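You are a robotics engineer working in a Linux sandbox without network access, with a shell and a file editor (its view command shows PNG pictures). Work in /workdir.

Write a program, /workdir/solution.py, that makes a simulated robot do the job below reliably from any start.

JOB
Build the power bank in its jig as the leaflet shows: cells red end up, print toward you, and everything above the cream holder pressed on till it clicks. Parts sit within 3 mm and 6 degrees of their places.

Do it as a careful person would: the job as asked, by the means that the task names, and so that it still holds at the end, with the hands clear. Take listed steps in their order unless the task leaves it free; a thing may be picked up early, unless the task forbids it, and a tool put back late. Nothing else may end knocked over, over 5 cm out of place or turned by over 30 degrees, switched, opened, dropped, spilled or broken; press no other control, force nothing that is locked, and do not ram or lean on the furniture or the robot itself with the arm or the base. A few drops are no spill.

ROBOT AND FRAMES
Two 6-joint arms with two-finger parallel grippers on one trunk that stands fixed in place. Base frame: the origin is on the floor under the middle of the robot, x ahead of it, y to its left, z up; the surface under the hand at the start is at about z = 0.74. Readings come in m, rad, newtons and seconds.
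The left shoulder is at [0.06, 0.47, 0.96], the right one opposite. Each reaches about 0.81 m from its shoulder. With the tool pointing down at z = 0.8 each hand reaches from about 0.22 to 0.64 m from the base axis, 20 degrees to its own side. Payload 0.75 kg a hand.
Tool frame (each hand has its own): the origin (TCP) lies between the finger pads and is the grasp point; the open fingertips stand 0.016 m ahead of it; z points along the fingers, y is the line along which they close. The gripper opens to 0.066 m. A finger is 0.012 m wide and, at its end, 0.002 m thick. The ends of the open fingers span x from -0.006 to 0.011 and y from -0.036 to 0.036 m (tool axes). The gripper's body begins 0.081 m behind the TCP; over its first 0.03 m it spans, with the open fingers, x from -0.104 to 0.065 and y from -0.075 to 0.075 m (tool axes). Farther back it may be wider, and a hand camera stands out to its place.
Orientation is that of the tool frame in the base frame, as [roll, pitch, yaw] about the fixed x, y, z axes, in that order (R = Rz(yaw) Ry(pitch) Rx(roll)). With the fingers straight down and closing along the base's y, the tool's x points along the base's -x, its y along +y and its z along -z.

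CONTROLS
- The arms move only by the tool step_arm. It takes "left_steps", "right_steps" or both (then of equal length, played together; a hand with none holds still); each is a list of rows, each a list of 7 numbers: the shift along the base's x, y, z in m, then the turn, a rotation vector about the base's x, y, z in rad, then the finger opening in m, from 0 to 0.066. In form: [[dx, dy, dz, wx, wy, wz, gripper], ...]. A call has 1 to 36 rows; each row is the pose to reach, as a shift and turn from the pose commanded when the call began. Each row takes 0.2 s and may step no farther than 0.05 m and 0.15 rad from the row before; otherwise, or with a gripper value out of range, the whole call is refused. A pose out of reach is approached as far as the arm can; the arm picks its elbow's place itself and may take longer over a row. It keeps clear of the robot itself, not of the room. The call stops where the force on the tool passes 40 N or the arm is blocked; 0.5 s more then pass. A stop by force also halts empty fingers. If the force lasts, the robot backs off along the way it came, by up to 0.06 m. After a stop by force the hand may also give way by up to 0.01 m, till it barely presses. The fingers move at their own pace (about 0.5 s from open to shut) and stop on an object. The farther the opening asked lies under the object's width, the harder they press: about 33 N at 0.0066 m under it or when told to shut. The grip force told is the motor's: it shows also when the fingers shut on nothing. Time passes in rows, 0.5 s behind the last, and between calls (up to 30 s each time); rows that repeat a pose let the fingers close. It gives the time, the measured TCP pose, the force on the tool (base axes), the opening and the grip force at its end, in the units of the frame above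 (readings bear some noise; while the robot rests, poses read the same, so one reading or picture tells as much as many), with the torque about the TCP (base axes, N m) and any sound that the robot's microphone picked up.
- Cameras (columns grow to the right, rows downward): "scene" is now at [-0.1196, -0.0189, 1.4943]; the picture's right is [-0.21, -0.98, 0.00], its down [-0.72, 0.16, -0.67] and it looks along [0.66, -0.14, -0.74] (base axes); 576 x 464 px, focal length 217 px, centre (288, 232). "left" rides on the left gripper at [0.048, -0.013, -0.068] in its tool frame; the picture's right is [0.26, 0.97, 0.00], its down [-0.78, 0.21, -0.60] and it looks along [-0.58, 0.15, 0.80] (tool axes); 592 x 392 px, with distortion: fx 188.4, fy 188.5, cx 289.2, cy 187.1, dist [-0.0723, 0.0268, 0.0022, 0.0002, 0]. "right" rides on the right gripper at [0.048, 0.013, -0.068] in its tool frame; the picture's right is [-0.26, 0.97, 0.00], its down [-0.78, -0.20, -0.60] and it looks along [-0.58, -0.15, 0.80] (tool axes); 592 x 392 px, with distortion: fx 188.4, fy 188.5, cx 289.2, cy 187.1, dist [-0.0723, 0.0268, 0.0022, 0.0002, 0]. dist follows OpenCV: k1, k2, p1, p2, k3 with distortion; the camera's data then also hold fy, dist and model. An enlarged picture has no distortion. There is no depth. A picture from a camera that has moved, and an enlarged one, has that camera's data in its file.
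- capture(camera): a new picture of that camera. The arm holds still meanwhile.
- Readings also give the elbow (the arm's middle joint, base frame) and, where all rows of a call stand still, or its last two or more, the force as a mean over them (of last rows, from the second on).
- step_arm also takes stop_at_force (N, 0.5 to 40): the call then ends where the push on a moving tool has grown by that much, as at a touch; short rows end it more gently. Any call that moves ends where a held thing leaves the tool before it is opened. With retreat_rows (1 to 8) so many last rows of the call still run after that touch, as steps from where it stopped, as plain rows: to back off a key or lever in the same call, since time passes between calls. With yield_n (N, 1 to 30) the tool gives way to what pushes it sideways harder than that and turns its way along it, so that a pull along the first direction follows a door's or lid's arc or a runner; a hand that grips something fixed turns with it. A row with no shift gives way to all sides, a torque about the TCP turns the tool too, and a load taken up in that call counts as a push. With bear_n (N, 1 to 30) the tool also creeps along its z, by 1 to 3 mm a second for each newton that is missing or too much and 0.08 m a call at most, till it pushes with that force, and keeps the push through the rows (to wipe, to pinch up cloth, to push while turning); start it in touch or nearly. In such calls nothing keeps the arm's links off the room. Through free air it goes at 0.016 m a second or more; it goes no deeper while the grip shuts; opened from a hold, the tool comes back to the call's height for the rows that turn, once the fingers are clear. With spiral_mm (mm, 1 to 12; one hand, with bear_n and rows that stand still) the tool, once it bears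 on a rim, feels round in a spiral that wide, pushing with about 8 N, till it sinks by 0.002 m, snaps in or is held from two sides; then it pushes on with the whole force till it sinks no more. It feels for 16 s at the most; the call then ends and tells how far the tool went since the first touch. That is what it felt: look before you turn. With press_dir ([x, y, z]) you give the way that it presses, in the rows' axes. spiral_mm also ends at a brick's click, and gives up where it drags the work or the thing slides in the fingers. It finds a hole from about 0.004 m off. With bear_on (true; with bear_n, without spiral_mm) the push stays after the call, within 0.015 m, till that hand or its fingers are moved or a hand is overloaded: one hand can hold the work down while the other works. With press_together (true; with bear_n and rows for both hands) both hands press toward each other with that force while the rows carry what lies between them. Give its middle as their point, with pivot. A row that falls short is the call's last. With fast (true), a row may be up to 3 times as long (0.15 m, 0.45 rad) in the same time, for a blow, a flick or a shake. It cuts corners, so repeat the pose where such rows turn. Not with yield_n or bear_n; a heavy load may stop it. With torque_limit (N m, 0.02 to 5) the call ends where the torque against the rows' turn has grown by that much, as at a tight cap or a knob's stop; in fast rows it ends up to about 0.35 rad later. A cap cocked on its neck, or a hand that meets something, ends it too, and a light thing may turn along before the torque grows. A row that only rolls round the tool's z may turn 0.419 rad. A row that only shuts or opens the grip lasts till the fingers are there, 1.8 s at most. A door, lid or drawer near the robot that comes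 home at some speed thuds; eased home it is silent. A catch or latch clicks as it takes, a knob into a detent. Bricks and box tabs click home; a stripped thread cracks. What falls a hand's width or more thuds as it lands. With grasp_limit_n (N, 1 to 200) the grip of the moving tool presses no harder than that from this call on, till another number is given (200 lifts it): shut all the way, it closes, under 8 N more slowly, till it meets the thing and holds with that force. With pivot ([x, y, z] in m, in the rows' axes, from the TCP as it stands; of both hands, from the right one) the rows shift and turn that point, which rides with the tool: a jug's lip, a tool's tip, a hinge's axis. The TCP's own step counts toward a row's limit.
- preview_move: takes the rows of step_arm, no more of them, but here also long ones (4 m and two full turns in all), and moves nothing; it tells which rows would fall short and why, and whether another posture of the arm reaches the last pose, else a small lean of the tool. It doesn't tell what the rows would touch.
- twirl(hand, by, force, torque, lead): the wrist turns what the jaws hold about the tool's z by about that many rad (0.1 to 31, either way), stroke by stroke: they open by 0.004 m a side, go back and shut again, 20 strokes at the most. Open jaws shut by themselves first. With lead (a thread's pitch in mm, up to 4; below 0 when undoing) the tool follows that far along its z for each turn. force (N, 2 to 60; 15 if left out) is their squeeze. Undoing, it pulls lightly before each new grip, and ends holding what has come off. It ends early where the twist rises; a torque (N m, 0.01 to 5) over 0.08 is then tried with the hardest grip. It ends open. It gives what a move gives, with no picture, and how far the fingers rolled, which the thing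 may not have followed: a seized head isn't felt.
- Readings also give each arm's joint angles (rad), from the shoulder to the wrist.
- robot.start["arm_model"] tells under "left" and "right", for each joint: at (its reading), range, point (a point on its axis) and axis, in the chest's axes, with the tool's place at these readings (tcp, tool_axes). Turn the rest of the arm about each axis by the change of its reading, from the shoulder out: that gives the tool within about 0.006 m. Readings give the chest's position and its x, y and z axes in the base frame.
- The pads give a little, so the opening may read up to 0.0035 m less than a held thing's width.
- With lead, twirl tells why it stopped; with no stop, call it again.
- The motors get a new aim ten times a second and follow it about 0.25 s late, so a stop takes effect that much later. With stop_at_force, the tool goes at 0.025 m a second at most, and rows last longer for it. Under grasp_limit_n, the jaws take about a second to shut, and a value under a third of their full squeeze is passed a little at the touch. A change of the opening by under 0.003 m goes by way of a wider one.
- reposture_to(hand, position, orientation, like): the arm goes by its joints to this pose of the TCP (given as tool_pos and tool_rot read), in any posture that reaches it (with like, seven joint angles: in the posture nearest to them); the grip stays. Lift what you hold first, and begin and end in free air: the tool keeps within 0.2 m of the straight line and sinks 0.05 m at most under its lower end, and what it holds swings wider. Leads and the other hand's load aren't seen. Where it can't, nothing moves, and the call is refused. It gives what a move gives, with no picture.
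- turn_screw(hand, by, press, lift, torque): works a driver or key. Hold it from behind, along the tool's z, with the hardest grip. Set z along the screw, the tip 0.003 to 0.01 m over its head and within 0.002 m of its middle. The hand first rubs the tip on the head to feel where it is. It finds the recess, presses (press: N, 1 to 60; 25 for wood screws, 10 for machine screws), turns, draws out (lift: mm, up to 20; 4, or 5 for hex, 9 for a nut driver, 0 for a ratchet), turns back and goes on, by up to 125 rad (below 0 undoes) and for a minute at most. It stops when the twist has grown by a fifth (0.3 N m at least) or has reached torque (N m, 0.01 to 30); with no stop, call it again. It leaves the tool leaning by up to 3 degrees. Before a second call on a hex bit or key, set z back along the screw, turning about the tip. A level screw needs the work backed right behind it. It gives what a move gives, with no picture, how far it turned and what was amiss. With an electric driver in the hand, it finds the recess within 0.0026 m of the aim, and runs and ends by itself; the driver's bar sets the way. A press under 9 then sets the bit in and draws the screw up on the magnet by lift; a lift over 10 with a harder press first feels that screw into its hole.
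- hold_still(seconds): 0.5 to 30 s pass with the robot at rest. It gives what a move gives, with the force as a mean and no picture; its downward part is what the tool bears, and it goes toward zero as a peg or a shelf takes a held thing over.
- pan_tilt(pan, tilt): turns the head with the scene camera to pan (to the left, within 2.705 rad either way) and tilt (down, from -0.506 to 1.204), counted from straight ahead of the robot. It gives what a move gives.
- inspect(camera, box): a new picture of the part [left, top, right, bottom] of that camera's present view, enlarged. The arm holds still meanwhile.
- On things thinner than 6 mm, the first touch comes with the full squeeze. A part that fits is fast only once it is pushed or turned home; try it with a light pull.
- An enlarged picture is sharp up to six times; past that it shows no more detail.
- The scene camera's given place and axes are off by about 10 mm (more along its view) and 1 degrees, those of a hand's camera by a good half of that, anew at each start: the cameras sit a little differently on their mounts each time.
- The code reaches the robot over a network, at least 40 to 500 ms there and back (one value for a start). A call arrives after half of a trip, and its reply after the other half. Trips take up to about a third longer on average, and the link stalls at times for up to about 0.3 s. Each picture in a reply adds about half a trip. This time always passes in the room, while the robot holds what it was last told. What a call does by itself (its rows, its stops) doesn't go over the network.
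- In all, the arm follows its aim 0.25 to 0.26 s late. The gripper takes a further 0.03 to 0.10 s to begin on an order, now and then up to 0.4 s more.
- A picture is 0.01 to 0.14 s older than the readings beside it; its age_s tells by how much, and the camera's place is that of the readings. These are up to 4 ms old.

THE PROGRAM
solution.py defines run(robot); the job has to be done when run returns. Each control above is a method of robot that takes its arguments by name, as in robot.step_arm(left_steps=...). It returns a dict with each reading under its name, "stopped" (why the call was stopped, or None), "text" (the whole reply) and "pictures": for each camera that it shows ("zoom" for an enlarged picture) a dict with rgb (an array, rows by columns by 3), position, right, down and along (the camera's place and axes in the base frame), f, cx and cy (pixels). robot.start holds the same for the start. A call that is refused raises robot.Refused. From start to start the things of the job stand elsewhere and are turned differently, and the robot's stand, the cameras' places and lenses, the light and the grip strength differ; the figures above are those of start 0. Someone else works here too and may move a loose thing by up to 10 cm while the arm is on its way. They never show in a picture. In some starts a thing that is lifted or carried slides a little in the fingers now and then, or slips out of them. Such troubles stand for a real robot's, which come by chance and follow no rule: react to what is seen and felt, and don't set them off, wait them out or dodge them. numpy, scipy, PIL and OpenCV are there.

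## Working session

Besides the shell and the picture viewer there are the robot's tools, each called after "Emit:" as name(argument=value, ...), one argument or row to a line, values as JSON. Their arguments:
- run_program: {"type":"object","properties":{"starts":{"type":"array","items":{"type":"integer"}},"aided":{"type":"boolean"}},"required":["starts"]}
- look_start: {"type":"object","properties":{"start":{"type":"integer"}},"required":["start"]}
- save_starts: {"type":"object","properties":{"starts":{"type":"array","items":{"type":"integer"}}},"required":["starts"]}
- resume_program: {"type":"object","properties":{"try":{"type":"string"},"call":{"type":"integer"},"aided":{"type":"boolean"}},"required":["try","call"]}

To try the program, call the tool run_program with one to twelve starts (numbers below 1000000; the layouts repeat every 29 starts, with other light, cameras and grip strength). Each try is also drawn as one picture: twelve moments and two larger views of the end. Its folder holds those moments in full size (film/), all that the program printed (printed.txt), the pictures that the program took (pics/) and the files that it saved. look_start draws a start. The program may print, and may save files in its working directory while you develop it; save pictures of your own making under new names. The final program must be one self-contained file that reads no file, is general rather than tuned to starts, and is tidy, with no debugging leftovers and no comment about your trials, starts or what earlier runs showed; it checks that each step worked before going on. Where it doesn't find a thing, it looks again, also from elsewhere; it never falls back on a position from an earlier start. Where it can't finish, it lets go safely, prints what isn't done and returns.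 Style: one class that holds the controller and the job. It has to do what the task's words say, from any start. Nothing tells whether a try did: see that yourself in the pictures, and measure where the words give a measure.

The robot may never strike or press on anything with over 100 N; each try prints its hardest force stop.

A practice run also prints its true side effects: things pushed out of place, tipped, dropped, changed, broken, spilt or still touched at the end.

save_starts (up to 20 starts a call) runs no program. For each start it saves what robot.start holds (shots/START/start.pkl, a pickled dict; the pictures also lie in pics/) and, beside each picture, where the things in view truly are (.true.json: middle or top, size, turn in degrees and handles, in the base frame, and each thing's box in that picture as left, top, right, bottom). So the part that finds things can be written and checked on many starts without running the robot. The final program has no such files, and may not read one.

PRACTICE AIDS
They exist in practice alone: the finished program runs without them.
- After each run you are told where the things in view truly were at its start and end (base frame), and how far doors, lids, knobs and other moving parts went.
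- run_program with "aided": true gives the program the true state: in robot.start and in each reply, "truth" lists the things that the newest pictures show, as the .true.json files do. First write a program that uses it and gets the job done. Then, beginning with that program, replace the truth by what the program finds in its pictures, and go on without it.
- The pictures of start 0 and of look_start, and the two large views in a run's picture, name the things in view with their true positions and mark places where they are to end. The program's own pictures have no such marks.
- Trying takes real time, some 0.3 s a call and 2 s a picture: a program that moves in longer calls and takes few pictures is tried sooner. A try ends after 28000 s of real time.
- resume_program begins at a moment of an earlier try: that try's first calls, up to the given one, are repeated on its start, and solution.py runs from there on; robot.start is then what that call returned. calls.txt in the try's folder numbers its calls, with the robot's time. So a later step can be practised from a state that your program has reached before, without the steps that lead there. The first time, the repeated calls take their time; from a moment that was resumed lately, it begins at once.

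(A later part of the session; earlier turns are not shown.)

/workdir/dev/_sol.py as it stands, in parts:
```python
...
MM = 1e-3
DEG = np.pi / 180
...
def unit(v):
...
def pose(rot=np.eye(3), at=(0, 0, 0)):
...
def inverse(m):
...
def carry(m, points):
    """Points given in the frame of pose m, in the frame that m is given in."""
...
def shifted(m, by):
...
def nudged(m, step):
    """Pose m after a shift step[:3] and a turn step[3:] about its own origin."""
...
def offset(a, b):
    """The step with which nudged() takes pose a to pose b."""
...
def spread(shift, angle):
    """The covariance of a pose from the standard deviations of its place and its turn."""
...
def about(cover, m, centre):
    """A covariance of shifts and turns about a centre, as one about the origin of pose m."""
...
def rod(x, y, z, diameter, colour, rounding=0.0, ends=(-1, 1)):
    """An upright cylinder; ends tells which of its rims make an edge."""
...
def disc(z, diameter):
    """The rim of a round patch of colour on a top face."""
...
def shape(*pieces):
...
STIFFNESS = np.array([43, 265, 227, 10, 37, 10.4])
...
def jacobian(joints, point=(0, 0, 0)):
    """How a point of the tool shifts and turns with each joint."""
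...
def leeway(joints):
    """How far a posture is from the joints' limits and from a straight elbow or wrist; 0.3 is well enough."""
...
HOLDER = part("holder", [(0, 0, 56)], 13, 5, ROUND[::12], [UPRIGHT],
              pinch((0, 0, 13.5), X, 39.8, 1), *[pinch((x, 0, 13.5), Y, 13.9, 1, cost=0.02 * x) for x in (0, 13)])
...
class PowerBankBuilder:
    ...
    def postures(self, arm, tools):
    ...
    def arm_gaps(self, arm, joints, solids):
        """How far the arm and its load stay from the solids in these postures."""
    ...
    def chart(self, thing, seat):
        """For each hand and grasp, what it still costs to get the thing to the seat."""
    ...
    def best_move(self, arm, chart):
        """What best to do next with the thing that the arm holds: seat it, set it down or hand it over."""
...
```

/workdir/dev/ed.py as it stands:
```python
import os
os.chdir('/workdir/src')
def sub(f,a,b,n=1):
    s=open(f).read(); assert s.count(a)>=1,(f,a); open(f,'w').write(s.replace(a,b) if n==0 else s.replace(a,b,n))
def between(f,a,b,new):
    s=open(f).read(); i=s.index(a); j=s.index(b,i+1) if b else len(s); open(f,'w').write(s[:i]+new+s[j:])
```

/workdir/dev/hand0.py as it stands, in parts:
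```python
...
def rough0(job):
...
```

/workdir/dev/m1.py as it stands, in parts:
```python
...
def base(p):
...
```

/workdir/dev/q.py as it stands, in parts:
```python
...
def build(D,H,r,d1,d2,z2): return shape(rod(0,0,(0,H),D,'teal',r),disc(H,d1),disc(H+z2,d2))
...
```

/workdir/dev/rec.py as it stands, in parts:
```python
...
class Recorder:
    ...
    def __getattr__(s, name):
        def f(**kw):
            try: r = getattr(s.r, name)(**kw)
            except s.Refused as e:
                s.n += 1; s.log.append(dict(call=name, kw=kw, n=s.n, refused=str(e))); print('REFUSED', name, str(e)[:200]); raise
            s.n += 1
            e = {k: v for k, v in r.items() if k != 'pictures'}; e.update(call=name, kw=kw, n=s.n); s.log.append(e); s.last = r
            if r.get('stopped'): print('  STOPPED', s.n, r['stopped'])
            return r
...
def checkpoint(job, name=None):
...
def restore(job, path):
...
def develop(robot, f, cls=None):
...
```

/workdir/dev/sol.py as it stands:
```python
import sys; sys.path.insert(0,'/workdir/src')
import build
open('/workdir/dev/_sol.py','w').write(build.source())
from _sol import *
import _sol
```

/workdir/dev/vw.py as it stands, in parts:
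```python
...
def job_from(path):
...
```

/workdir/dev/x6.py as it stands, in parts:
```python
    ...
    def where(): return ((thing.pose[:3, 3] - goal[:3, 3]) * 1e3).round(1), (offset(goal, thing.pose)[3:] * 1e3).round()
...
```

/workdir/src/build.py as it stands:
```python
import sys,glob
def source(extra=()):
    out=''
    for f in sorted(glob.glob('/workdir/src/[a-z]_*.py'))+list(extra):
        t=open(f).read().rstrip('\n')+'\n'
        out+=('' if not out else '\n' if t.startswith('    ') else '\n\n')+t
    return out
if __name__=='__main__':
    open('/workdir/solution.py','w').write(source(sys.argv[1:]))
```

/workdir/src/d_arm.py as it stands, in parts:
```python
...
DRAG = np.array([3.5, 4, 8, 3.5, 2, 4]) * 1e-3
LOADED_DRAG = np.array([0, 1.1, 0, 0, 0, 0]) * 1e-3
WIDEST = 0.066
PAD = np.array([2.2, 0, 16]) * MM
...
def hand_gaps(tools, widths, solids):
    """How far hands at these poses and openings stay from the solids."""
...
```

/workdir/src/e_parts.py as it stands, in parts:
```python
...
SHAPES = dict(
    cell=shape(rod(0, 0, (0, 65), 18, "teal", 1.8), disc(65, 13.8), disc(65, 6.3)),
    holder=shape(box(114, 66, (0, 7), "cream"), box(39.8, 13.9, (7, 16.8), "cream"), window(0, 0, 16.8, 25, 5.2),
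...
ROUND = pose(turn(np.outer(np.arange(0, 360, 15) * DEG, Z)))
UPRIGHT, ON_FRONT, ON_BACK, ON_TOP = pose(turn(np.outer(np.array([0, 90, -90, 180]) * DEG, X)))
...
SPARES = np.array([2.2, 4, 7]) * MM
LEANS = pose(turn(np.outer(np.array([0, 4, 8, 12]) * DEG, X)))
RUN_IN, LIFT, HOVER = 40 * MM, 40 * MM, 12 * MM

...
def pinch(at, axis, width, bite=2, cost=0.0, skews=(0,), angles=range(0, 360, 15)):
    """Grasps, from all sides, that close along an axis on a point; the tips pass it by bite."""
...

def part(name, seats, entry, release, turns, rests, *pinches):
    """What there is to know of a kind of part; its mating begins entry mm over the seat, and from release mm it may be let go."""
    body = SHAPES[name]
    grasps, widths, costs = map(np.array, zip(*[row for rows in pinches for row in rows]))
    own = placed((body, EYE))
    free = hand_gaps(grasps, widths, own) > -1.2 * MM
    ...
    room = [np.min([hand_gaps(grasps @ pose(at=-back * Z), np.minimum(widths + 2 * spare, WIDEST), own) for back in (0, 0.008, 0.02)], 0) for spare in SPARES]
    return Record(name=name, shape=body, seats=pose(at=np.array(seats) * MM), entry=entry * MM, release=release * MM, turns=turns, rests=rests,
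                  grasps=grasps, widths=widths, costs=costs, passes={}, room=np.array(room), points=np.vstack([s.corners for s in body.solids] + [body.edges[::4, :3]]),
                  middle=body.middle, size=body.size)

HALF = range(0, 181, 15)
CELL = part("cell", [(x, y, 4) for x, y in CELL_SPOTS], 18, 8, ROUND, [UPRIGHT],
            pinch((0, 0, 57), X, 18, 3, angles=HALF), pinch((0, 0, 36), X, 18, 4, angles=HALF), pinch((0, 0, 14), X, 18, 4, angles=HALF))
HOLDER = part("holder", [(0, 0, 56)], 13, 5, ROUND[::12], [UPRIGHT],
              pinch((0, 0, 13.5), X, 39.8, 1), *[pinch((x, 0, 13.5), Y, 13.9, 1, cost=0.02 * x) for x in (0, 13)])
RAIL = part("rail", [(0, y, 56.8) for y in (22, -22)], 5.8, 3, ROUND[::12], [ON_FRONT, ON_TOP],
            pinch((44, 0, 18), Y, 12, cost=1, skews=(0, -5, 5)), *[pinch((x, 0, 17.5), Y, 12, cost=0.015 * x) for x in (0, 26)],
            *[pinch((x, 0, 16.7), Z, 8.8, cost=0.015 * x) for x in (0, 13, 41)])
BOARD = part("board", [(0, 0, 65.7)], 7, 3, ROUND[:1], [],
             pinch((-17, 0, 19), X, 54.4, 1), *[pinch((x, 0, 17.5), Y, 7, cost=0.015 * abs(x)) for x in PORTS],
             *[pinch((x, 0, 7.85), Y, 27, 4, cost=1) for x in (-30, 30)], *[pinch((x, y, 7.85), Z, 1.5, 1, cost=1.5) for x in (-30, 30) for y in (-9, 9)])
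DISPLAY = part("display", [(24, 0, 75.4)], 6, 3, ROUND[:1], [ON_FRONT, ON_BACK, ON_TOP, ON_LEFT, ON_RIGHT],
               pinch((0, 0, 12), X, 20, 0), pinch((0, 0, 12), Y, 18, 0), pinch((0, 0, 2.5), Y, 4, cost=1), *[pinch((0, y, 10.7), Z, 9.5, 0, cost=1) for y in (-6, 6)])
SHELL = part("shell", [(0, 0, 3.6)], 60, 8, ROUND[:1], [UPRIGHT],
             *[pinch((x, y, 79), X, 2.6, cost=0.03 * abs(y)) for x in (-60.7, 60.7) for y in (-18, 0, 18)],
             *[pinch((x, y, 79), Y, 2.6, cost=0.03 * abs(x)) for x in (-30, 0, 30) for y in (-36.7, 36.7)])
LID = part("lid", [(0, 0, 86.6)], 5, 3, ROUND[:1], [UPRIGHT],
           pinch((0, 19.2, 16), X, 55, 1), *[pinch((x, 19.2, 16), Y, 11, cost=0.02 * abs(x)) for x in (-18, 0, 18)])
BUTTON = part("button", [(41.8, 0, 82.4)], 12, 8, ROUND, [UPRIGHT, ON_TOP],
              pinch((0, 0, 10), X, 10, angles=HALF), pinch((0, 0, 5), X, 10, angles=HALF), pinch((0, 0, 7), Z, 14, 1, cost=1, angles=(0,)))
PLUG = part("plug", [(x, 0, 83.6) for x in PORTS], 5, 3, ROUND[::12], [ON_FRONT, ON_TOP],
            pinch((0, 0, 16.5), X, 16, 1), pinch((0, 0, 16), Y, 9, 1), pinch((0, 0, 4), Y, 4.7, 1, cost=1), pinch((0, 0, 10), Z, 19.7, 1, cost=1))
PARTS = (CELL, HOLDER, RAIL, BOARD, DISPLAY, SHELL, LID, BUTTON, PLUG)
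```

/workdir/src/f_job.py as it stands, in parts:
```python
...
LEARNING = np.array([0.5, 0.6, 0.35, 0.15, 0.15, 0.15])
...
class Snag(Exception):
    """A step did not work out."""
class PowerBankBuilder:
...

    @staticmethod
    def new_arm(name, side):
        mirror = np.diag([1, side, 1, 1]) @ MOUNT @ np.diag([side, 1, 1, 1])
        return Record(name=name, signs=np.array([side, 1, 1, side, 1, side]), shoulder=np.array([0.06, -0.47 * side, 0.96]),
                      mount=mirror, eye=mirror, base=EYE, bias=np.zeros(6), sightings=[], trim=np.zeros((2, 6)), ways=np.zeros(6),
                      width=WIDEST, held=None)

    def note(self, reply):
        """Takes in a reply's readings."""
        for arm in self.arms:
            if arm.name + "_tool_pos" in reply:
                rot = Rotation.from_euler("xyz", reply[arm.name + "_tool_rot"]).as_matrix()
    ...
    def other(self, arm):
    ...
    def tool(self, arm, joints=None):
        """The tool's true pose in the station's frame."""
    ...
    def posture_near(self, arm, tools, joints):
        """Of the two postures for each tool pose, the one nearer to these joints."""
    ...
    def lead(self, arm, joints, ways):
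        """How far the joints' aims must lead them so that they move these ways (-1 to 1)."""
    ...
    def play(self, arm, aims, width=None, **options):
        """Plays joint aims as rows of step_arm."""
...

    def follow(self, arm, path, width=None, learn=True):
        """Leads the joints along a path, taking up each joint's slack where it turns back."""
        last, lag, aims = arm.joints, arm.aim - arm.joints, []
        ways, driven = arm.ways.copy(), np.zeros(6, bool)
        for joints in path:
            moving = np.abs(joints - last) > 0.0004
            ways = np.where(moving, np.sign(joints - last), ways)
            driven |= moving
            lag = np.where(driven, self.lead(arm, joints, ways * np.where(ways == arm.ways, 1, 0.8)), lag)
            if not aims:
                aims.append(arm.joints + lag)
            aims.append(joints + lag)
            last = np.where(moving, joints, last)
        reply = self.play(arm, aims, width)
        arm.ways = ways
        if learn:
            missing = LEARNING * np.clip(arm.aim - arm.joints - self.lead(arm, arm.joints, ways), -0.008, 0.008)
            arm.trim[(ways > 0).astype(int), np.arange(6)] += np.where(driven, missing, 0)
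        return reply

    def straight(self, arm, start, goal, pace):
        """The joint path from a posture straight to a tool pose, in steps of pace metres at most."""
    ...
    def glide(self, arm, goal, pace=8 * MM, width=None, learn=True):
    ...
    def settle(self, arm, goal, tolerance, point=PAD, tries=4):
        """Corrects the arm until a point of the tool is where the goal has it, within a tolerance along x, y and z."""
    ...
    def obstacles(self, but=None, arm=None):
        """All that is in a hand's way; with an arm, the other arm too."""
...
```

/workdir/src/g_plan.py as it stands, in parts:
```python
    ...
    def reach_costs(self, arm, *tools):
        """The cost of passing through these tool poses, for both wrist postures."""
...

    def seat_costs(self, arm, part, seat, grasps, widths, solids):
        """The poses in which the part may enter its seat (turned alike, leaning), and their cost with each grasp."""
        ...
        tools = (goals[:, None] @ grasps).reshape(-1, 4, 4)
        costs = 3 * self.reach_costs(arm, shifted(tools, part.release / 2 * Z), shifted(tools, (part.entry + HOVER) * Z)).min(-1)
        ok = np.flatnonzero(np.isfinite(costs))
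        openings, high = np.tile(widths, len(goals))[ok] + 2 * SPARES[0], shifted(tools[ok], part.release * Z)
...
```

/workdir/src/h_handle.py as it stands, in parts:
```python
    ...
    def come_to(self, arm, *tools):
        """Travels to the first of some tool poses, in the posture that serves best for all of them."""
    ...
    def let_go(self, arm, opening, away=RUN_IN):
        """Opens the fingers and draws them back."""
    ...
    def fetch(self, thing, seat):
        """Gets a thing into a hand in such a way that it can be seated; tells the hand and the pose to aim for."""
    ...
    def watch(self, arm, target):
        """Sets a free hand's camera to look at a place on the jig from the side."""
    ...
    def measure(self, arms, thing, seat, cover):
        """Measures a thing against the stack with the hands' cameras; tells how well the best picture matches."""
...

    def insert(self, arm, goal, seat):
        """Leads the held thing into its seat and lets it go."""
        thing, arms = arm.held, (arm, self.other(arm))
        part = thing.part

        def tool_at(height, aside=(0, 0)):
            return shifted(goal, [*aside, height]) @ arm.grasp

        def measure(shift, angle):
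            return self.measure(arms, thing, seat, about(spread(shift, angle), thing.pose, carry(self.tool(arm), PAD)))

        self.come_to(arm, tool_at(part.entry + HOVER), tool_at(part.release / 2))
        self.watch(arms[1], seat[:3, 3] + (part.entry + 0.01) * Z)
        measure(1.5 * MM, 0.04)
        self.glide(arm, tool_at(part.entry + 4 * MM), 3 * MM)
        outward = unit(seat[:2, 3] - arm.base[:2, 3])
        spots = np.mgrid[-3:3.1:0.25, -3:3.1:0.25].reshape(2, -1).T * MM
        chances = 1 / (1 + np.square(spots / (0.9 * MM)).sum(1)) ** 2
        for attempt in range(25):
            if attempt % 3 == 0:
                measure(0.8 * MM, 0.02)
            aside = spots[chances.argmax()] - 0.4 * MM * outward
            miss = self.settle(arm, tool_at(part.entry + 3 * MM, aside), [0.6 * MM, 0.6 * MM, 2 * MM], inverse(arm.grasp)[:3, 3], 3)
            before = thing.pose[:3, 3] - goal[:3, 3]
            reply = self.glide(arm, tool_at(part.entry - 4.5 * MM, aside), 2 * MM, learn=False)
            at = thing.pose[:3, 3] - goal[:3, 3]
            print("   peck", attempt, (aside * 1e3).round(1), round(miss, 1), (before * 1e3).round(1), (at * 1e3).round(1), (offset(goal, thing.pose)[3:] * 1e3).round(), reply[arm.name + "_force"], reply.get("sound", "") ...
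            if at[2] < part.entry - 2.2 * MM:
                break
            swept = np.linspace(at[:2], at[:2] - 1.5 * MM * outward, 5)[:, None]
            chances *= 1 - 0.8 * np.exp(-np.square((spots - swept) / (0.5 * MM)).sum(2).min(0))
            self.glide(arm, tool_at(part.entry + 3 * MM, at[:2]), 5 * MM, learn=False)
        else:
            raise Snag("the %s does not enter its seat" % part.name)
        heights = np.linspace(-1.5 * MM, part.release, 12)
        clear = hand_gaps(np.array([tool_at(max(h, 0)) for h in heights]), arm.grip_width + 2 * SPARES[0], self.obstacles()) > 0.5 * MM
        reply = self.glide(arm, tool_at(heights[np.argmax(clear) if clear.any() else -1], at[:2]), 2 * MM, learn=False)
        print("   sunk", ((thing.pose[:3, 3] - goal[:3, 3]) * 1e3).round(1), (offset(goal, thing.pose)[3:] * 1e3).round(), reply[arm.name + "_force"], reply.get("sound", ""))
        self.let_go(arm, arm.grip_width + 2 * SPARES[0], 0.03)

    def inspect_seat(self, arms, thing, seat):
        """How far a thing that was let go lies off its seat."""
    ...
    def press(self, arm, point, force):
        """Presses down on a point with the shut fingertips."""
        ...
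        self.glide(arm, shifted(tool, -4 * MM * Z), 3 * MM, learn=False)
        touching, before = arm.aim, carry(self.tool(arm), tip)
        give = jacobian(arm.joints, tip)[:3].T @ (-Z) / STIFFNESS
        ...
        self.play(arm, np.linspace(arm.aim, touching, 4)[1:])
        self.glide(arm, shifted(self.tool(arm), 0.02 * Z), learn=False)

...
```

```bash
cd /workdir/dev; cat > /tmp/e1.py <<'EOF'
import sys; sys.path.insert(0,'/workdir/dev')
from ed import *
sub('e_parts.py','cell=shape(rod(0, 0, (0, 65), 18, "teal", 1.8), disc(65, 13.8), disc(65, 6.3))','cell=shape(rod(0, 0, (0, 65), 18.5, "teal", 2.5), disc(65.15, 13.9), disc(65.15, 6.6))')
sub('d_arm.py','LOADED_DRAG = np.array([0, 1.1,','LOADED_DRAG = np.array([0, 1.25,')
between('f_job.py','    def follow(self','    def straight(self','''    def follow(self, arm, path, width=None, learn=True):
        """Leads the joints along a path, taking up each joint's slack where it turns back."""
        start = last = arm.joints
        lag, aims, driven = arm.aim - arm.joints, [], np.zeros(6, bool)
        for joints in path:
            moving = np.abs(joints - last) > 0.0005
            arm.ways = np.where(moving, np.sign(joints - last), arm.ways)
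            driven |= moving
            lag = np.where(driven, self.lead(arm, joints, arm.ways), lag)
            if not aims:
                aims.append(start + lag)
            aims.append(joints + lag)
            last = np.where(moving, joints, last)
        reply = self.play(arm, aims, width)
        if learn:
            missing = LEARNING * np.clip(arm.aim - arm.joints - self.lead(arm, arm.joints, arm.ways), -0.008, 0.008)
            telling = np.maximum(np.abs(arm.joints - start), np.abs(last - start)) > 0.003
            arm.trim[(arm.ways > 0).astype(int), np.arange(6)] += np.where(driven & telling, missing, 0)
        return reply

''')
sub('e_parts.py','def part(name, seats, entry, release, turns, rests, *pinches):\n    """What there is to know of a kind of part; its mating begins entry mm over the seat, and from release mm it may be let go."""',
'''def part(name, seats, entry, release, slopes, turns, rests, *pinches):
    """What there is to know of a kind of part.

    Its mating begins entry mm over the seat, with its foot sloping by so many degrees along x and y;
    from release mm it may be let go. It looks alike after its turns, and lies safely on its rests."""''')
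sub('e_parts.py','release=release * MM, turns','release=release * MM, slopes=np.array(slopes) * DEG, turns')
sub('e_parts.py','18, 8, ROUND, [UPRIGHT],\n            pinch((0, 0, 57), X, 18, 3, angles=HALF), pinch((0, 0, 36), X, 18, 4, angles=HALF), pinch((0, 0, 14), X, 18, 4, angles=HALF))','18, 8, (3, 4), ROUND, [UPRIGHT],\n            *[pinch((0, 0, z), X, 18.5, bite, angles=HALF) for z, bite in ((57, 3), (36, 4), (14, 4))])')
sub('e_parts.py','13, 5, ROUND[::12]','13, 5, (0, 0), ROUND[::12]')
sub('e_parts.py','5.8, 3, ROUND[::12]','5.8, 3, (0, 0), ROUND[::12]')
sub('e_parts.py','7, 3, ROUND[:1], []','7, 3, (1.5, 5), ROUND[:1], []')
sub('e_parts.py','6, 3, ROUND[:1], [ON','6, 3, (3, 5), ROUND[:1], [ON')
sub('e_parts.py','60, 8, ROUND[:1]','60, 8, (0, 0), ROUND[:1]')
sub('e_parts.py','5, 3, ROUND[:1], [UPRIGHT]','5, 3, (1.5, 2), ROUND[:1], [UPRIGHT]')
sub('e_parts.py','12, 8, ROUND, [UP','12, 8, (3, 4), ROUND, [UP')
sub('e_parts.py','5, 3, ROUND[::12], [ON_FRONT, ON_TOP],\n            pinch((0, 0, 16.5)','5, 3, (3, 5), ROUND[::12], [ON_FRONT, ON_TOP],\n            pinch((0, 0, 16.5)')
sub('g_plan.py','''        costs = 3 * self.reach_costs(arm, shifted(tools, part.release / 2 * Z), shifted(tools, (part.entry + HOVER) * Z)).min(-1)
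''','''        sloping = (nudged(goals, np.r_[(part.entry + HOVER / 2) * Z, self.slope(arm, part)])[:, None] @ grasps).reshape(-1, 4, 4)
        costs = 3 * self.reach_costs(arm, shifted(tools, part.release / 2 * Z), sloping, shifted(sloping, -HOVER * Z)).min(-1)
''')
sub('g_plan.py','''    def seat_costs(self''','''    @staticmethod
    def slope(arm, part):
        """The turn that makes the far corner of the part's foot its lowest."""
        return np.cross(Z, np.r_[part.slopes * np.sign(-arm.base[:2, 3]), 0])

    def seat_costs(self''')
between('h_handle.py','    def insert(self','    def inspect_seat','''    def insert(self, arm, goal, seat):
        """Leads the held thing into its seat: it lands short of it, far corner first, and slides outward till it drops in."""
        thing, part = arm.held, arm.held.part
        outward = unit((seat[:3, 3] - arm.base[:3, 3]) * [1, 1, 0])
        axes = np.array([outward, np.cross(Z, outward)])

        def tool_at(height, aside=(0, 0), sloping=1.0):
            return nudged(goal, np.r_[aside @ axes + height * Z, sloping * self.slope(arm, part)]) @ arm.grasp

        def foot():
            step = thing.pose[:3, 3] - goal[:3, 3]
            return axes @ step, step[2]

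        self.come_to(arm, tool_at(part.entry + HOVER), tool_at(part.release / 2, sloping=0))
        spots = np.mgrid[-4:4.1:0.5, -3:3.1:0.25].reshape(2, -1).T * MM
        chances = 1 / (1 + np.square(spots / MM).sum(1)) ** 2
        for attempt in range(12):
            if attempt in (0, 1, 3, 6, 9):
                arms = [arm] + [self.other(arm)] * (attempt > 1)
                if attempt == 3:
                    self.watch(arms[1], seat[:3, 3] + (part.entry + 0.01) * Z)
                self.measure(arms, thing, seat, about(spread(0.8 * MM, 0.015), thing.pose, carry(self.tool(arm), PAD)))
            aside = spots[chances.argmax()]
            ready = tool_at(part.entry + 5 * MM, aside - [SHORT, 0])
            self.glide(arm, ready, 4 * MM)
            miss = self.settle(arm, ready, [0.8 * MM, 0.8 * MM, 3 * MM], inverse(arm.grasp)[:3, 3], 3)
            before = foot()
            strokes = [(5, -1, 1), (2.5, -1, 1), (0, -1, 1), (-2, -1, 1), (-3.5, -0.8, 1), (-5, -0.6, 1), (-6, -0.3, 0.9), (-7, 0, 0.6), (-8, 0, 0.3)]
            tools = [tool_at(part.entry + down * MM, [aside[0] + along * SHORT, before[0][1]], sloping) for down, along, sloping in strokes[1:]]
            reply = self.follow(arm, self.posture_near(arm, np.array(tools), arm.joints), learn=False)
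            at, height = foot()
            print("   peck", attempt, (aside * 1e3).round(1), round(miss, 1), (np.r_[before] * 1e3).round(1), (np.r_[at, height] * 1e3).round(1), (offset(goal, thing.pose)[3:] * 1e3).round(), reply[arm.name + "_force"], reply.get("sound", ""))
            if height < part.entry - 2.5 * MM:
                break
            swept = np.linspace(before[0], at, 7)[:, None]
            chances *= 1 - 0.7 * np.exp(-np.square((spots - swept) / (0.8 * MM)).sum(2).min(0))
            self.glide(arm, tool_at(part.entry + 9 * MM, at), 5 * MM, learn=False)
        else:
            raise Snag("the %s does not enter its seat" % part.name)
        heights = np.linspace(-1.5 * MM, part.release, 12)
        clear = hand_gaps(np.array([tool_at(max(h, 0), sloping=0) for h in heights]), arm.grip_width + 2 * SPARES[0], self.obstacles()) > 0.5 * MM
        reply = self.glide(arm, tool_at(heights[np.argmax(clear) if clear.any() else -1], at, 0), 2 * MM, learn=False)
        print("   sunk", (np.r_[foot()] * 1e3).round(1), (offset(goal, thing.pose)[3:] * 1e3).round(), reply[arm.name + "_force"], reply.get("sound", ""))
        self.let_go(arm, arm.grip_width + 2 * SPARES[0], 0.03)

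''')
sub('e_parts.py','RUN_IN, LIFT, HOVER = 40 * MM, 40 * MM, 12 * MM','RUN_IN, LIFT, HOVER, SHORT = 40 * MM, 40 * MM, 12 * MM, 1.8 * MM')
EOF
python3 /tmp/e1.py; cat > x4.py <<'EOF'
def exp(job):
    restore(job, '/workdir/runs/010_start0/state_0046.pkl')
    for arm in job.arms: arm.home = arm.base
    job.things = rough0(job)
    for t in job.things: t.doubt = spread([3 * MM, 3 * MM, 1.5 * MM], [.03, .03, .08])
    for i, k in ((3, 0), (7, 1), (2, 2), (6, 3)):
        thing, seat = job.things[i], CELL.seats[k]; print('cell', k)
        arm, goal = job.fetch(thing, seat)
        job.insert(arm, goal, seat); job.inspect_seat((arm,), thing, seat); thing.seated = True
        for arm in job.arms: arm.base = arm.home
        checkpoint(job)
def run(robot): develop(robot, exp)
EOF
cd ../src; python3 build.py ../dev/rec.py ../dev/hand0.py ../dev/x4.py; cd ..; python3 -c "import solution"
```

```text
(no output)
```

Emit:
resume_program(
  try="010_start0",
  call=46,
)

```text
start 0: the program ran to its end; ended at 288 s after 175 calls; force stops 0; side effects: none; picture: runs/021_start0/film.png
truly, at the start (base frame, m): teal battery cell middle [0.448, 0.295, 0.78], turned 90.0 degrees; teal battery cell middle [0.448, 0.243, 0.78], turned 130.0 degrees; teal battery cell middle [0.448, 0.191, 0.78], turned 170.0 degrees; teal battery cell middle [0.374, 0.163, 0.772], turned 9.0 degrees; teal battery cell middle [0.546, 0.315, 0.78], turned -15.0 degrees; teal battery cell middle [0.513, 0.243, 0.78], turned -70.0 degrees; teal battery cell middle [0.513, 0.191, 0.78], turned -30.0 degrees; teal battery cell middle [0.513, 0.139, 0.78], turned 10.0 degrees; cream cell holder middle [0.653, 0.305, 0.762], turned 123.0 degrees; red contact rail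 middle [0.599, 0.088, 0.76], turned -146.0 degrees; red contact rail middle [0.41, 0.046, 0.754], turned 97.0 degrees; green charge board middle [0.5, 0.022, 0.76], turned -90.0 degrees; white charge display middle [0.501, -0.138, 0.756], turned 88.0 degrees; grey case shell middle [0.594, -0.244, 0.792], turned 44.0 degrees; black case lid middle [0.376, -0.318, 0.755], turned 83.0 degrees; orange button cap middle [0.453, -0.2, 0.755], turned -141.0 degrees
truly, at the end (base frame, m): teal battery cell middle [0.448, 0.295, 0.78], turned 90.0 degrees; teal battery cell middle [0.448, 0.243, 0.78], turned 130.0 degrees; teal battery cell middle [0.646, -0.079, 0.784], turned -33.0 degrees; teal battery cell middle [0.645, -0.026, 0.784], turned 25.0 degrees; teal battery cell middle [0.546, 0.315, 0.78], turned -15.0 degrees; teal battery cell middle [0.513, 0.243, 0.78], turned -70.0 degrees; teal battery cell middle [0.645, -0.105, 0.784], turned 119.0 degrees; teal battery cell middle [0.645, -0.053, 0.784], turned 171.0 degrees; cream cell holder middle [0.653, 0.305, 0.762], turned 123.0 degrees; red contact rail middle [0.599, 0.088, 0.76], turned -146.0 degrees; red contact rail middle [0.41, 0.046, 0.754], turned 97.0 degrees; green charge board middle [0.5, 0.022, 0.76], turned -90.0 degrees; white charge display middle [0.501, -0.138, 0.756], turned 88.0 degrees; grey case shell middle [0.594, -0.244, 0.792], turned 44.0 degrees; black case lid middle [0.376, -0.318, 0.755], turned 83.0 degrees; white dust plug middle [0.322, -0.162, 0.75], turned 112.0 degrees
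  1.4] [-4.  9. -0.] sd [0.2 0.2 0.9] [ 2.  2. 38.]
   155 near 0.88/86 [-0.1 -0.   0.3] [ 0. -0. -2.] sd [0.2 0.2 0.7] [ 3.  3. 31.]
   156 at  [0.1 0.9 0.3] [-0.  3. -5.] 
   opening 17.0 for 18.5
   159 in hand 0.87/64 [ 0.7 -0.9  0.3] [27. -3. -2.] sd [0.2 0.2 0.7] [ 2.  3. 28.]
  move right seat 1.7
   163 stack right 0.85/60 [ 1.8 -0.2  0.2] [-3. -2.  1.] sd [0.3 0.2 0.5] [2. 4. 3.]
   163   thing 0.86/71 [ 0.7 -0.5  0.2] [ -2. -11.   1.] sd [0.3 0.2 0.6] [ 4.  5. 15.]
   peck 0 [0. 0.] 0.9 [-2.2 -0.5 22. ] [-0.6  0.3  9.1] [-26. -18.   3.] [13.0, 8.9, -4.9] 
   sunk [-0.1 -0.   1.1] [0. 5. 0.] [1.3, 0.6, 4.6] 
   170 stack right 0.81/83 [-0.3 -0.3 -1.2] [ 0.  4. -5.] sd [0.2 0.1 0.4] [2. 3. 2.]
   170   thing 0.92/74 [0.8 0.3 2.2] [ 6.  1. -3.] sd [0.4 0.3 0.9] [ 5.  6. 26.]
   seated [ 0.8  0.3  2.2  6.1  1.  -3. ]
checkpoint 170  real 204 s
cell 3
  pick left 7.6 [ 2.51   0.672 55.5  ] 0.0185
   176 far 0.75/69 [-1.4  0.3 -0.1] [-1.  2.  3.] sd [0.4 1.  0.3] [ 9.  5. 80.]
   178 near 0.96/32 [0.4 0.1 0.3] [-2. -1. -1.] sd [0.3 0.7 0.2] [ 9.  4. 79.]
   180 at  [0.9 0.9 0.2] [ 2.  3. -6.] 
   opening 16.9 for 18.5
   183 in hand 0.98/41 [-1.   1.2 -1.8] [-10.  15.  12.] sd [0.3 0.6 0.2] [14.  7. 40.]
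  move left rest 7.5
REFUSED reposture_to it found no way there; nothing moved
REFUSED reposture_to it found no way there; nothing moved
   191 down  [1.8 0.7 0.7] [ -3. -10.   2.] 
  pick right 4.4 [-1.837 -1.837 55.5  ] 0.0185
   198 far 0.92/88 [ 0.6 -0.5  0.4] [-2. 12.  5.] sd [0.4 0.2 0.8] [ 2.  3. 43.]
   200 near 0.91/88 [0.3 0.3 0.2] [-0. -1.  2.] sd [0.3 0.2 0.6] [ 2.  3. 36.]
   203 at  [0.6 1.  0.5] [-2.  1. -0.] 
   opening 17.0 for 18.5
   206 in hand 0.90/70 [ 0.  -0.3  0.5] [ 5. -1.  5.] sd [0.3 0.2 0.7] [ 3.  3. 34.]
  move right seat 5.2
REFUSED reposture_to it found no way there; nothing moved
REFUSED reposture_to it found no way there; nothing moved
   214 stack right 0.82/62 [ 1.1 -0.8 -1.4] [-5. -0. -6.] sd [0.2 0.1 0.3] [3. 3. 2.]
   214   thing 0.86/80 [-0.2 -0.1  0.2] [-1. -1.  3.] sd [0.2 0.2 0.6] [ 4.  4. 15.]
   peck 0 [0. 0.] 0.9 [-1.9  0.6 22.7] [-0.2 -0.   8.4] [-20. -23.   5.] [7.4, 7.4, -6.6] 
   sunk [-0.9  0.1  2.7] [-1. -4. -0.] [1.5, 0.8, 1.8] 
   221 stack right 0.73/176 [ 0.2 -0.3  0.1] [ 2. -0.  6.] sd [0.2 0.3 0.3] [4. 3. 3.]
   221   thing 0.92/74 [ 0.2 -0.1  0.9] [14.  5.  0.] sd [0.3 0.5 0.8] [ 8.  5. 28.]
   seated [ 0.2 -0.1  1.9 14.3  4.5  0.5]
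checkpoint 221  real 272 s
calls 221 pics 29 real 272 s cpu 15
```

```bash
cd /workdir; grep -E "peck|sunk|seated|cell|stack|thing" runs/021_start0/printed.txt | head -30
```

```text
cell 0
REFUSED reposture_to it found no way there; nothing moved
REFUSED reposture_to it found no way there; nothing moved
REFUSED reposture_to it found no way there; nothing moved
   68 stack right 0.75/34 [ 0.9 -0.1 -1.2] [ 1.  0. -2.] sd [0.3 0.2 0.7] [4. 5. 4.]
   68   thing 0.85/71 [ 1.2 -0.8 -0.6] [ -8. -15.   1.] sd [0.3 0.2 0.6] [ 4.  5. 15.]
   peck 0 [0. 0.] 0.4 [-2.1  0.  22.8] [-1.9 -0.8  7.6] [-27. -20.  -5.] [11.0, 7.0, -6.4] 
   sunk [-0.3 -0.9  2.9] [-1.  9. -4.] [2.8, 1.0, 4.3] 
   76 stack right 0.85/70 [ 0.4 -0.   0.6] [-1.  2. -2.] sd [0.3 0.1 0.4] [3. 4. 3.]
   76   thing 0.91/72 [-0.1  0.4  1.2] [ 6.  7. -3.] sd [0.5 0.3 0.7] [ 4.  8. 29.]
   seated [-0.1  0.4  1.2  5.6  7.  -2.6]
cell 1
REFUSED reposture_to it found no way there; nothing moved
   113 stack right 0.82/56 [ 1.2 -0.2  0.1] [-6. -4.  3.] sd [0.2 0.2 0.6] [3. 3. 3.]
   113   thing 0.85/59 [ 0.5 -0.7 -0.1] [-2. -8.  2.] sd [0.3 0.4 0.6] [ 6.  5. 14.]
   peck 0 [0. 0.] 0.8 [-2.5  0.1 22.8] [ 0.2  1.6 10.2] [-24. -17.  -0.] [14.9, 10.8, -4.4] 
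   sunk [0.9 0.8 1.2] [-1.  1. -4.] [13.1, 9.7, -3.9] 
   121 stack right 0.75/76 [ 0.8 -0.9 -0.6] [-2.  1. -6.] sd [0.1 0.1 0.4] [3. 2. 2.]
   121   thing 0.89/74 [ 1.1 -0.2  1.2] [ 6. -2. -1.] sd [0.3 0.3 1. ] [ 4.  6. 25.]
   seated [ 1.1 -0.2  1.8  6.4 -1.5 -0.9]
cell 2
REFUSED reposture_to it found no way there; nothing moved
REFUSED reposture_to it found no way there; nothing moved
   163 stack right 0.85/60 [ 1.8 -0.2  0.2] [-3. -2.  1.] sd [0.3 0.2 0.5] [2. 4. 3.]
   163   thing 0.86/71 [ 0.7 -0.5  0.2] [ -2. -11.   1.] sd [0.3 0.2 0.6] [ 4.  5. 15.]
   peck 0 [0. 0.] 0.9 [-2.2 -0.5 22. ] [-0.6  0.3  9.1] [-26. -18.   3.] [13.0, 8.9, -4.9] 
   sunk [-0.1 -0.   1.1] [0. 5. 0.] [1.3, 0.6, 4.6] 
   170 stack right 0.81/83 [-0.3 -0.3 -1.2] [ 0.  4. -5.] sd [0.2 0.1 0.4] [2. 3. 2.]
   170   thing 0.92/74 [0.8 0.3 2.2] [ 6.  1. -3.] sd [0.4 0.3 0.9] [ 5.  6. 26.]
   seated [ 0.8  0.3  2.2  6.1  1.  -3. ]
```

```bash
cd /workdir/dev; cat > /tmp/e1.py <<'EOF'
import sys; sys.path.insert(0,'/workdir/dev')
from ed import *
sub('h_handle.py','''        self.let_go(arm, arm.grip_width + 2 * SPARES[0], 0.03)
''','''        if clear[0] and part not in (CELL, HOLDER):
            self.push(arm, inverse(arm.grasp)[:3, 3], (6, 12, 18, 24))
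        self.let_go(arm, arm.grip_width + 2 * SPARES[0], 0.03)

    def push(self, arm, point, forces):
        """Bears down, with a point of the tool, on what it touches."""
        touching, before = arm.aim, carry(self.tool(arm), point)
        give = jacobian(arm.joints, point)[:3].T @ (-Z) / STIFFNESS
        last, clicks = 0, self.clicks
        for f in forces:
            reply = self.play(arm, [touching + give * g for g in (*np.linspace(last, f, 4)[1:], f)])
            last = f
            print("    F", f, ((carry(self.tool(arm), point) - before) * 1e3).round(1), reply[arm.name + "_force"])
            if reply["stopped"] or self.clicks > clicks:
                break
        self.play(arm, np.linspace(arm.aim, touching, 4)[1:])
''')
between('h_handle.py','        touching, before = arm.aim, carry(self.tool(arm), tip)','        self.glide(arm, shifted(self.tool(arm), 0.02 * Z)','''        print("   press tilt %.0f roll %.0f touch" % (tilt[costs.argmin()] / DEG, roll[costs.argmin()] / DEG), ((carry(self.tool(arm), tip) - point) * 1e3).round(1))
        self.push(arm, tip, force)
''')
sub('f_job.py','''        """Takes in a reply's readings."""
''','''        """Takes in a reply's readings."""
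        self.clicks += "click" in reply.get("text", "")
''')
EOF
python3 /tmp/e1.py; python3 - <<'EOF'
s=open('/workdir/dev/rec.py').read()
s=s.replace("""            if r.get('stopped')""","""            for k in r:
                if 'sound' in k or 'heard' in k: print('  SOUND', s.n, k, r[k])
            if r.get('stopped')""")
open('/workdir/dev/rec.py','w').write(s)
EOF
cat > x4.py <<'EOF'
PLAN = [(3, 0), (7, 1), (2, 2), (6, 3), (0, 4), (1, 5), (4, 6), (5, 7), (8, 0), (9, 0), (10, 1), (11, 0), (12, 0), (13, 0), (14, 0), (15, 0), (16, 0), (17, 1), (18, 2)]
PRESS = dict(rail=[(-26, 0, 21), (26, 0, 21)], board=[(3, 0, 23)], display=[(0, 0, 15.5)], shell=[(0, -36.7, 88)], lid=[(0, -10, 8)], button=[(0, 0, 14)], plug=[(0, 0, 20)])
def exp(job):
    restore(job, FROM)
    for i, k in PLAN[:UPTO]:
        thing = job.things[i]; seat = thing.part.seats[k]
        if thing.seated: continue
        print(thing.part.name, k); clicks = job.clicks
        arm, goal = job.fetch(thing, seat); checkpoint(job, 'fetched')
        job.insert(arm, goal, seat); job.inspect_seat((arm,), thing, seat); thing.seated = True
        if job.clicks == clicks and thing.part.name in PRESS:
            for p in PRESS[thing.part.name]: job.press(arm, carry(thing.pose, np.array(p) * MM), (6, 12, 18, 24, 30))
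            job.inspect_seat((arm,), thing, seat)
        for arm in job.arms: arm.base = arm.home
        checkpoint(job)
def run(robot): develop(robot, exp)
EOF
cat > go.sh <<'EOF'
#!/bin/bash
# go.sh exp.py 'python lines'
cd /workdir/src; echo "$2" > /tmp/params.py; python3 build.py ../dev/rec.py ../dev/hand0.py ../dev/$1 /tmp/params.py; cd ..; python3 -c "import solution"; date
EOF
chmod +x go.sh; ./go.sh x4.py "FROM='/workdir/runs/021_start0/state_0221.pkl'; UPTO=11"
```

```text
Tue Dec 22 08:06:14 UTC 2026
```

Emit:
resume_program(
  try="021_start0",
  call=221,
)

```text
refused: call: 1 to 211 in that try
```

```bash
cd /workdir/dev; sed -i "s/s.n += 1; s.log.append(dict(call=name, kw=kw, n=s.n, refused=str(e))); print('REFUSED', name, str(e)\[:200\]); raise/s.log.append(dict(call=name, kw=kw, n=s.n, refused=str(e))); print('REFUSED', name, str(e)[:40 if name == 'reposture_to' else 200]); raise/" rec.py; grep -n REFUSED rec.py; cp ../runs/021_start0/state_0221.pkl ../runs/021_start0/state_0211.pkl; tail -3 ../runs/021_start0/calls.txt; ./go.sh x4.py "FROM='/workdir/runs/021_start0/state_0211.pkl'; UPTO=11"
```

```text
12:                s.log.append(dict(call=name, kw=kw, n=s.n, refused=str(e))); print('REFUSED', name, str(e)[:40 if name == 'reposture_to' else 200]); raise
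209 286.1 s step_arm
210 287.6 s step_arm
211 287.7 s inspect
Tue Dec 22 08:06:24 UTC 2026
```

Emit:
resume_program(
  try="021_start0",
  call=211,
)

```text
start 0: the program ran to its end; ended at 469 s after 137 calls; force stops 0; side effects: bank cell is still touched; picture: runs/022_start0/film.png
truly, at the start (base frame, m): teal battery cell middle [0.448, 0.295, 0.78], turned 90.0 degrees; teal battery cell middle [0.448, 0.243, 0.78], turned 130.0 degrees; teal battery cell middle [0.448, 0.191, 0.78], turned 170.0 degrees; teal battery cell middle [0.374, 0.163, 0.772], turned 9.0 degrees; teal battery cell middle [0.546, 0.315, 0.78], turned -15.0 degrees; teal battery cell middle [0.513, 0.243, 0.78], turned -70.0 degrees; teal battery cell middle [0.513, 0.191, 0.78], turned -30.0 degrees; teal battery cell middle [0.513, 0.139, 0.78], turned 10.0 degrees; cream cell holder middle [0.653, 0.305, 0.762], turned 123.0 degrees; red contact rail middle [0.599, 0.088, 0.76], turned -146.0 degrees; red contact rail middle [0.41, 0.046, 0.754], turned 97.0 degrees; green charge board middle [0.5, 0.022, 0.76], turned -90.0 degrees; white charge display middle [0.501, -0.138, 0.756], turned 88.0 degrees; grey case shell middle [0.594, -0.244, 0.792], turned 44.0 degrees; black case lid middle [0.376, -0.318, 0.755], turned 83.0 degrees; orange button cap middle [0.453, -0.2, 0.755], turned -141.0 degrees
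truly, at the end (base frame, m): teal battery cell middle [0.602, -0.027, 0.784], turned 103.0 degrees; teal battery cell middle [0.602, -0.053, 0.784], turned 22.0 degrees; teal battery cell middle [0.645, -0.079, 0.784], turned -34.0 degrees; teal battery cell middle [0.646, -0.026, 0.784], turned 23.0 degrees; teal battery cell middle [0.601, -0.078, 0.784], turned -126.0 degrees; teal battery cell middle [0.273, -0.003, 0.812], turned -100.0 degrees; teal battery cell middle [0.645, -0.105, 0.784], turned 117.0 degrees; teal battery cell middle [0.646, -0.053, 0.784], turned 173.0 degrees; cream cell holder middle [0.653, 0.305, 0.762], turned 123.0 degrees; red contact rail middle [0.599, 0.088, 0.76], turned -146.0 degrees; red contact rail middle [0.41, 0.046, 0.754], turned 97.0 degrees; green charge board middle [0.5, 0.022, 0.76], turned -89.0 degrees; grey case shell middle [0.594, -0.244, 0.792], turned 44.0 degrees; black case lid middle [0.376, -0.318, 0.755], turned 83.0 degrees; white dust plug middle [0.312, -0.166, 0.744], turned 112.0 degrees; blue work board middle [0.568, -0.065, 0.752], turned -90.0 degrees
. 26.]
   seated [ 0.8  0.4  2.2  8.7  1.8 -5.2]
checkpoint 275  real 119 s
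cell 6
  pick left 5.2 [ 2.049 -2.049 56.224] 0.0185
   282 far 0.86/47 [0.5 1.  0.3] [13. -5. 47.] sd [0.6 0.7 0.1] [15. 12. 49.]
   284 near 0.85/48 [-0.2 -0.  -0.1] [ 6. -5.  8.] sd [0.4 0.5 0.1] [12.  9. 48.]
   286 at  [-0.2  0.  -0.2] [-3. -4.  1.] 
   opening 16.8 for 18.5
   289 in hand 0.87/42 [-0.8  0.2 -2.7] [-4. 25.  8.] sd [0.5 0.7 0.1] [16. 10. 45.]
  move left rest 5.2
   293 down  [1.7 0.7 0.7] [ 5. -9. -1.] 
  pick right 2.1 [-2.049  0.549 54.879] 0.0185
   300 far 0.92/86 [0.7 0.7 1.5] [-4.  9.  3.] sd [0.2 0.2 0.9] [ 2.  2. 37.]
   302 near 0.86/86 [ 0.  -0.1  0.2] [ 1.  1. -8.] sd [0.2 0.2 0.7] [ 3.  2. 28.]
   303 at  [-0.2  1.1  0.4] [-2. -3. -1.] 
   opening 17.1 for 18.5
   306 in hand 0.85/62 [ 1.5 -2.   2.7] [36. 37. 12.] sd [0.3 0.2 0.7] [ 4.  5. 24.]
  move right seat 1.0
checkpoint 306 fetched real 160 s
   310 stack right 0.74/79 [ 1.3  0.5 -0.4] [-8.  0. -0.] sd [0.2 0.1 0.5] [2. 4. 2.]
   310   thing 0.85/69 [ 2.5 -0.1  0.4] [ -4. -40.   2.] sd [0.2 0.2 0.6] [ 4.  5. 14.]
   peck 0 [0. 0.] 0.7 [-1.5  0.3 24.1] [-1.1  0.9  9.1] [-26. -18.   0.] [12.0, 6.5, -4.2] 
   sunk [-0.5  0.6  1.4] [-2.  3. -2.] [1.4, 1.7, 4.4] 
   317 stack right 0.68/119 [-0.4 -0.6 -0.4] [-2.  1. -3.] sd [0.2 0.1 0.5] [3. 4. 2.]
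   317   thing 0.94/73 [ 0.7 -0.1  1.9] [12.  7.  1.] sd [0.5 0.2 0.9] [ 4.  8. 26.]
   seated [ 0.7 -0.1  1.9 12.1  7.   0.8]
checkpoint 317  real 179 s
cell 7
  pick left 5.4 [ 0.897 -3.346 34.   ] 0.0185
   323 far 0.84/32 [ 1.6  0.6 -0.1] [-9. -0. -2.] sd [1.3 0.5 0.2] [ 9. 20. 80.]
   325 near 0.82/32 [-0.1 -0.3  0.3] [10. -5. 14.] sd [1.  0.4 0.2] [ 8. 17. 79.]
   328 at  [-0.3 -0.3  0. ] [-3. -2.  0.] 
   opening 17.0 for 18.5
   331 in hand 0.83/42 [-0.2 -0.2 -3.2] [-2. 34.  1.] sd [0.8 0.4 0.2] [10. 18. 41.]
  move left rest 5.3
   335 down  [1.6 0.9 1.1] [ 2. -8. -1.] 
  pick right 2.2 [-1.299  0.75  54.402] 0.0185
   341 far 0.84/50 [0.8 0.6 1.1] [-3.  7.  0.] sd [1.1 1.1 1. ] [17. 17. 50.]
   343 near 0.87/50 [-0.   0.   0.1] [ 0.  1. -0.] sd [0.9 1.  0.7] [16. 15. 50.]
   345 at  [0.5 0.2 0.4] [-4.  0. -5.] 
   opening 16.8 for 18.5
   348 in hand 0.94/50 [ 0.5 -0.6  0.9] [18.  9.  1.] sd [1.6 1.5 0.7] [23. 25. 33.]
  move right seat 1.9
checkpoint 348 fetched real 225 s
EXC Snag('there is no free way for the right arm') way_to:868 <- travel:872 <- come_to:1141 <- insert:1324 <- exp:1485 <- develop:1451
calls 348 pics 27 real 225 s cpu 15
```

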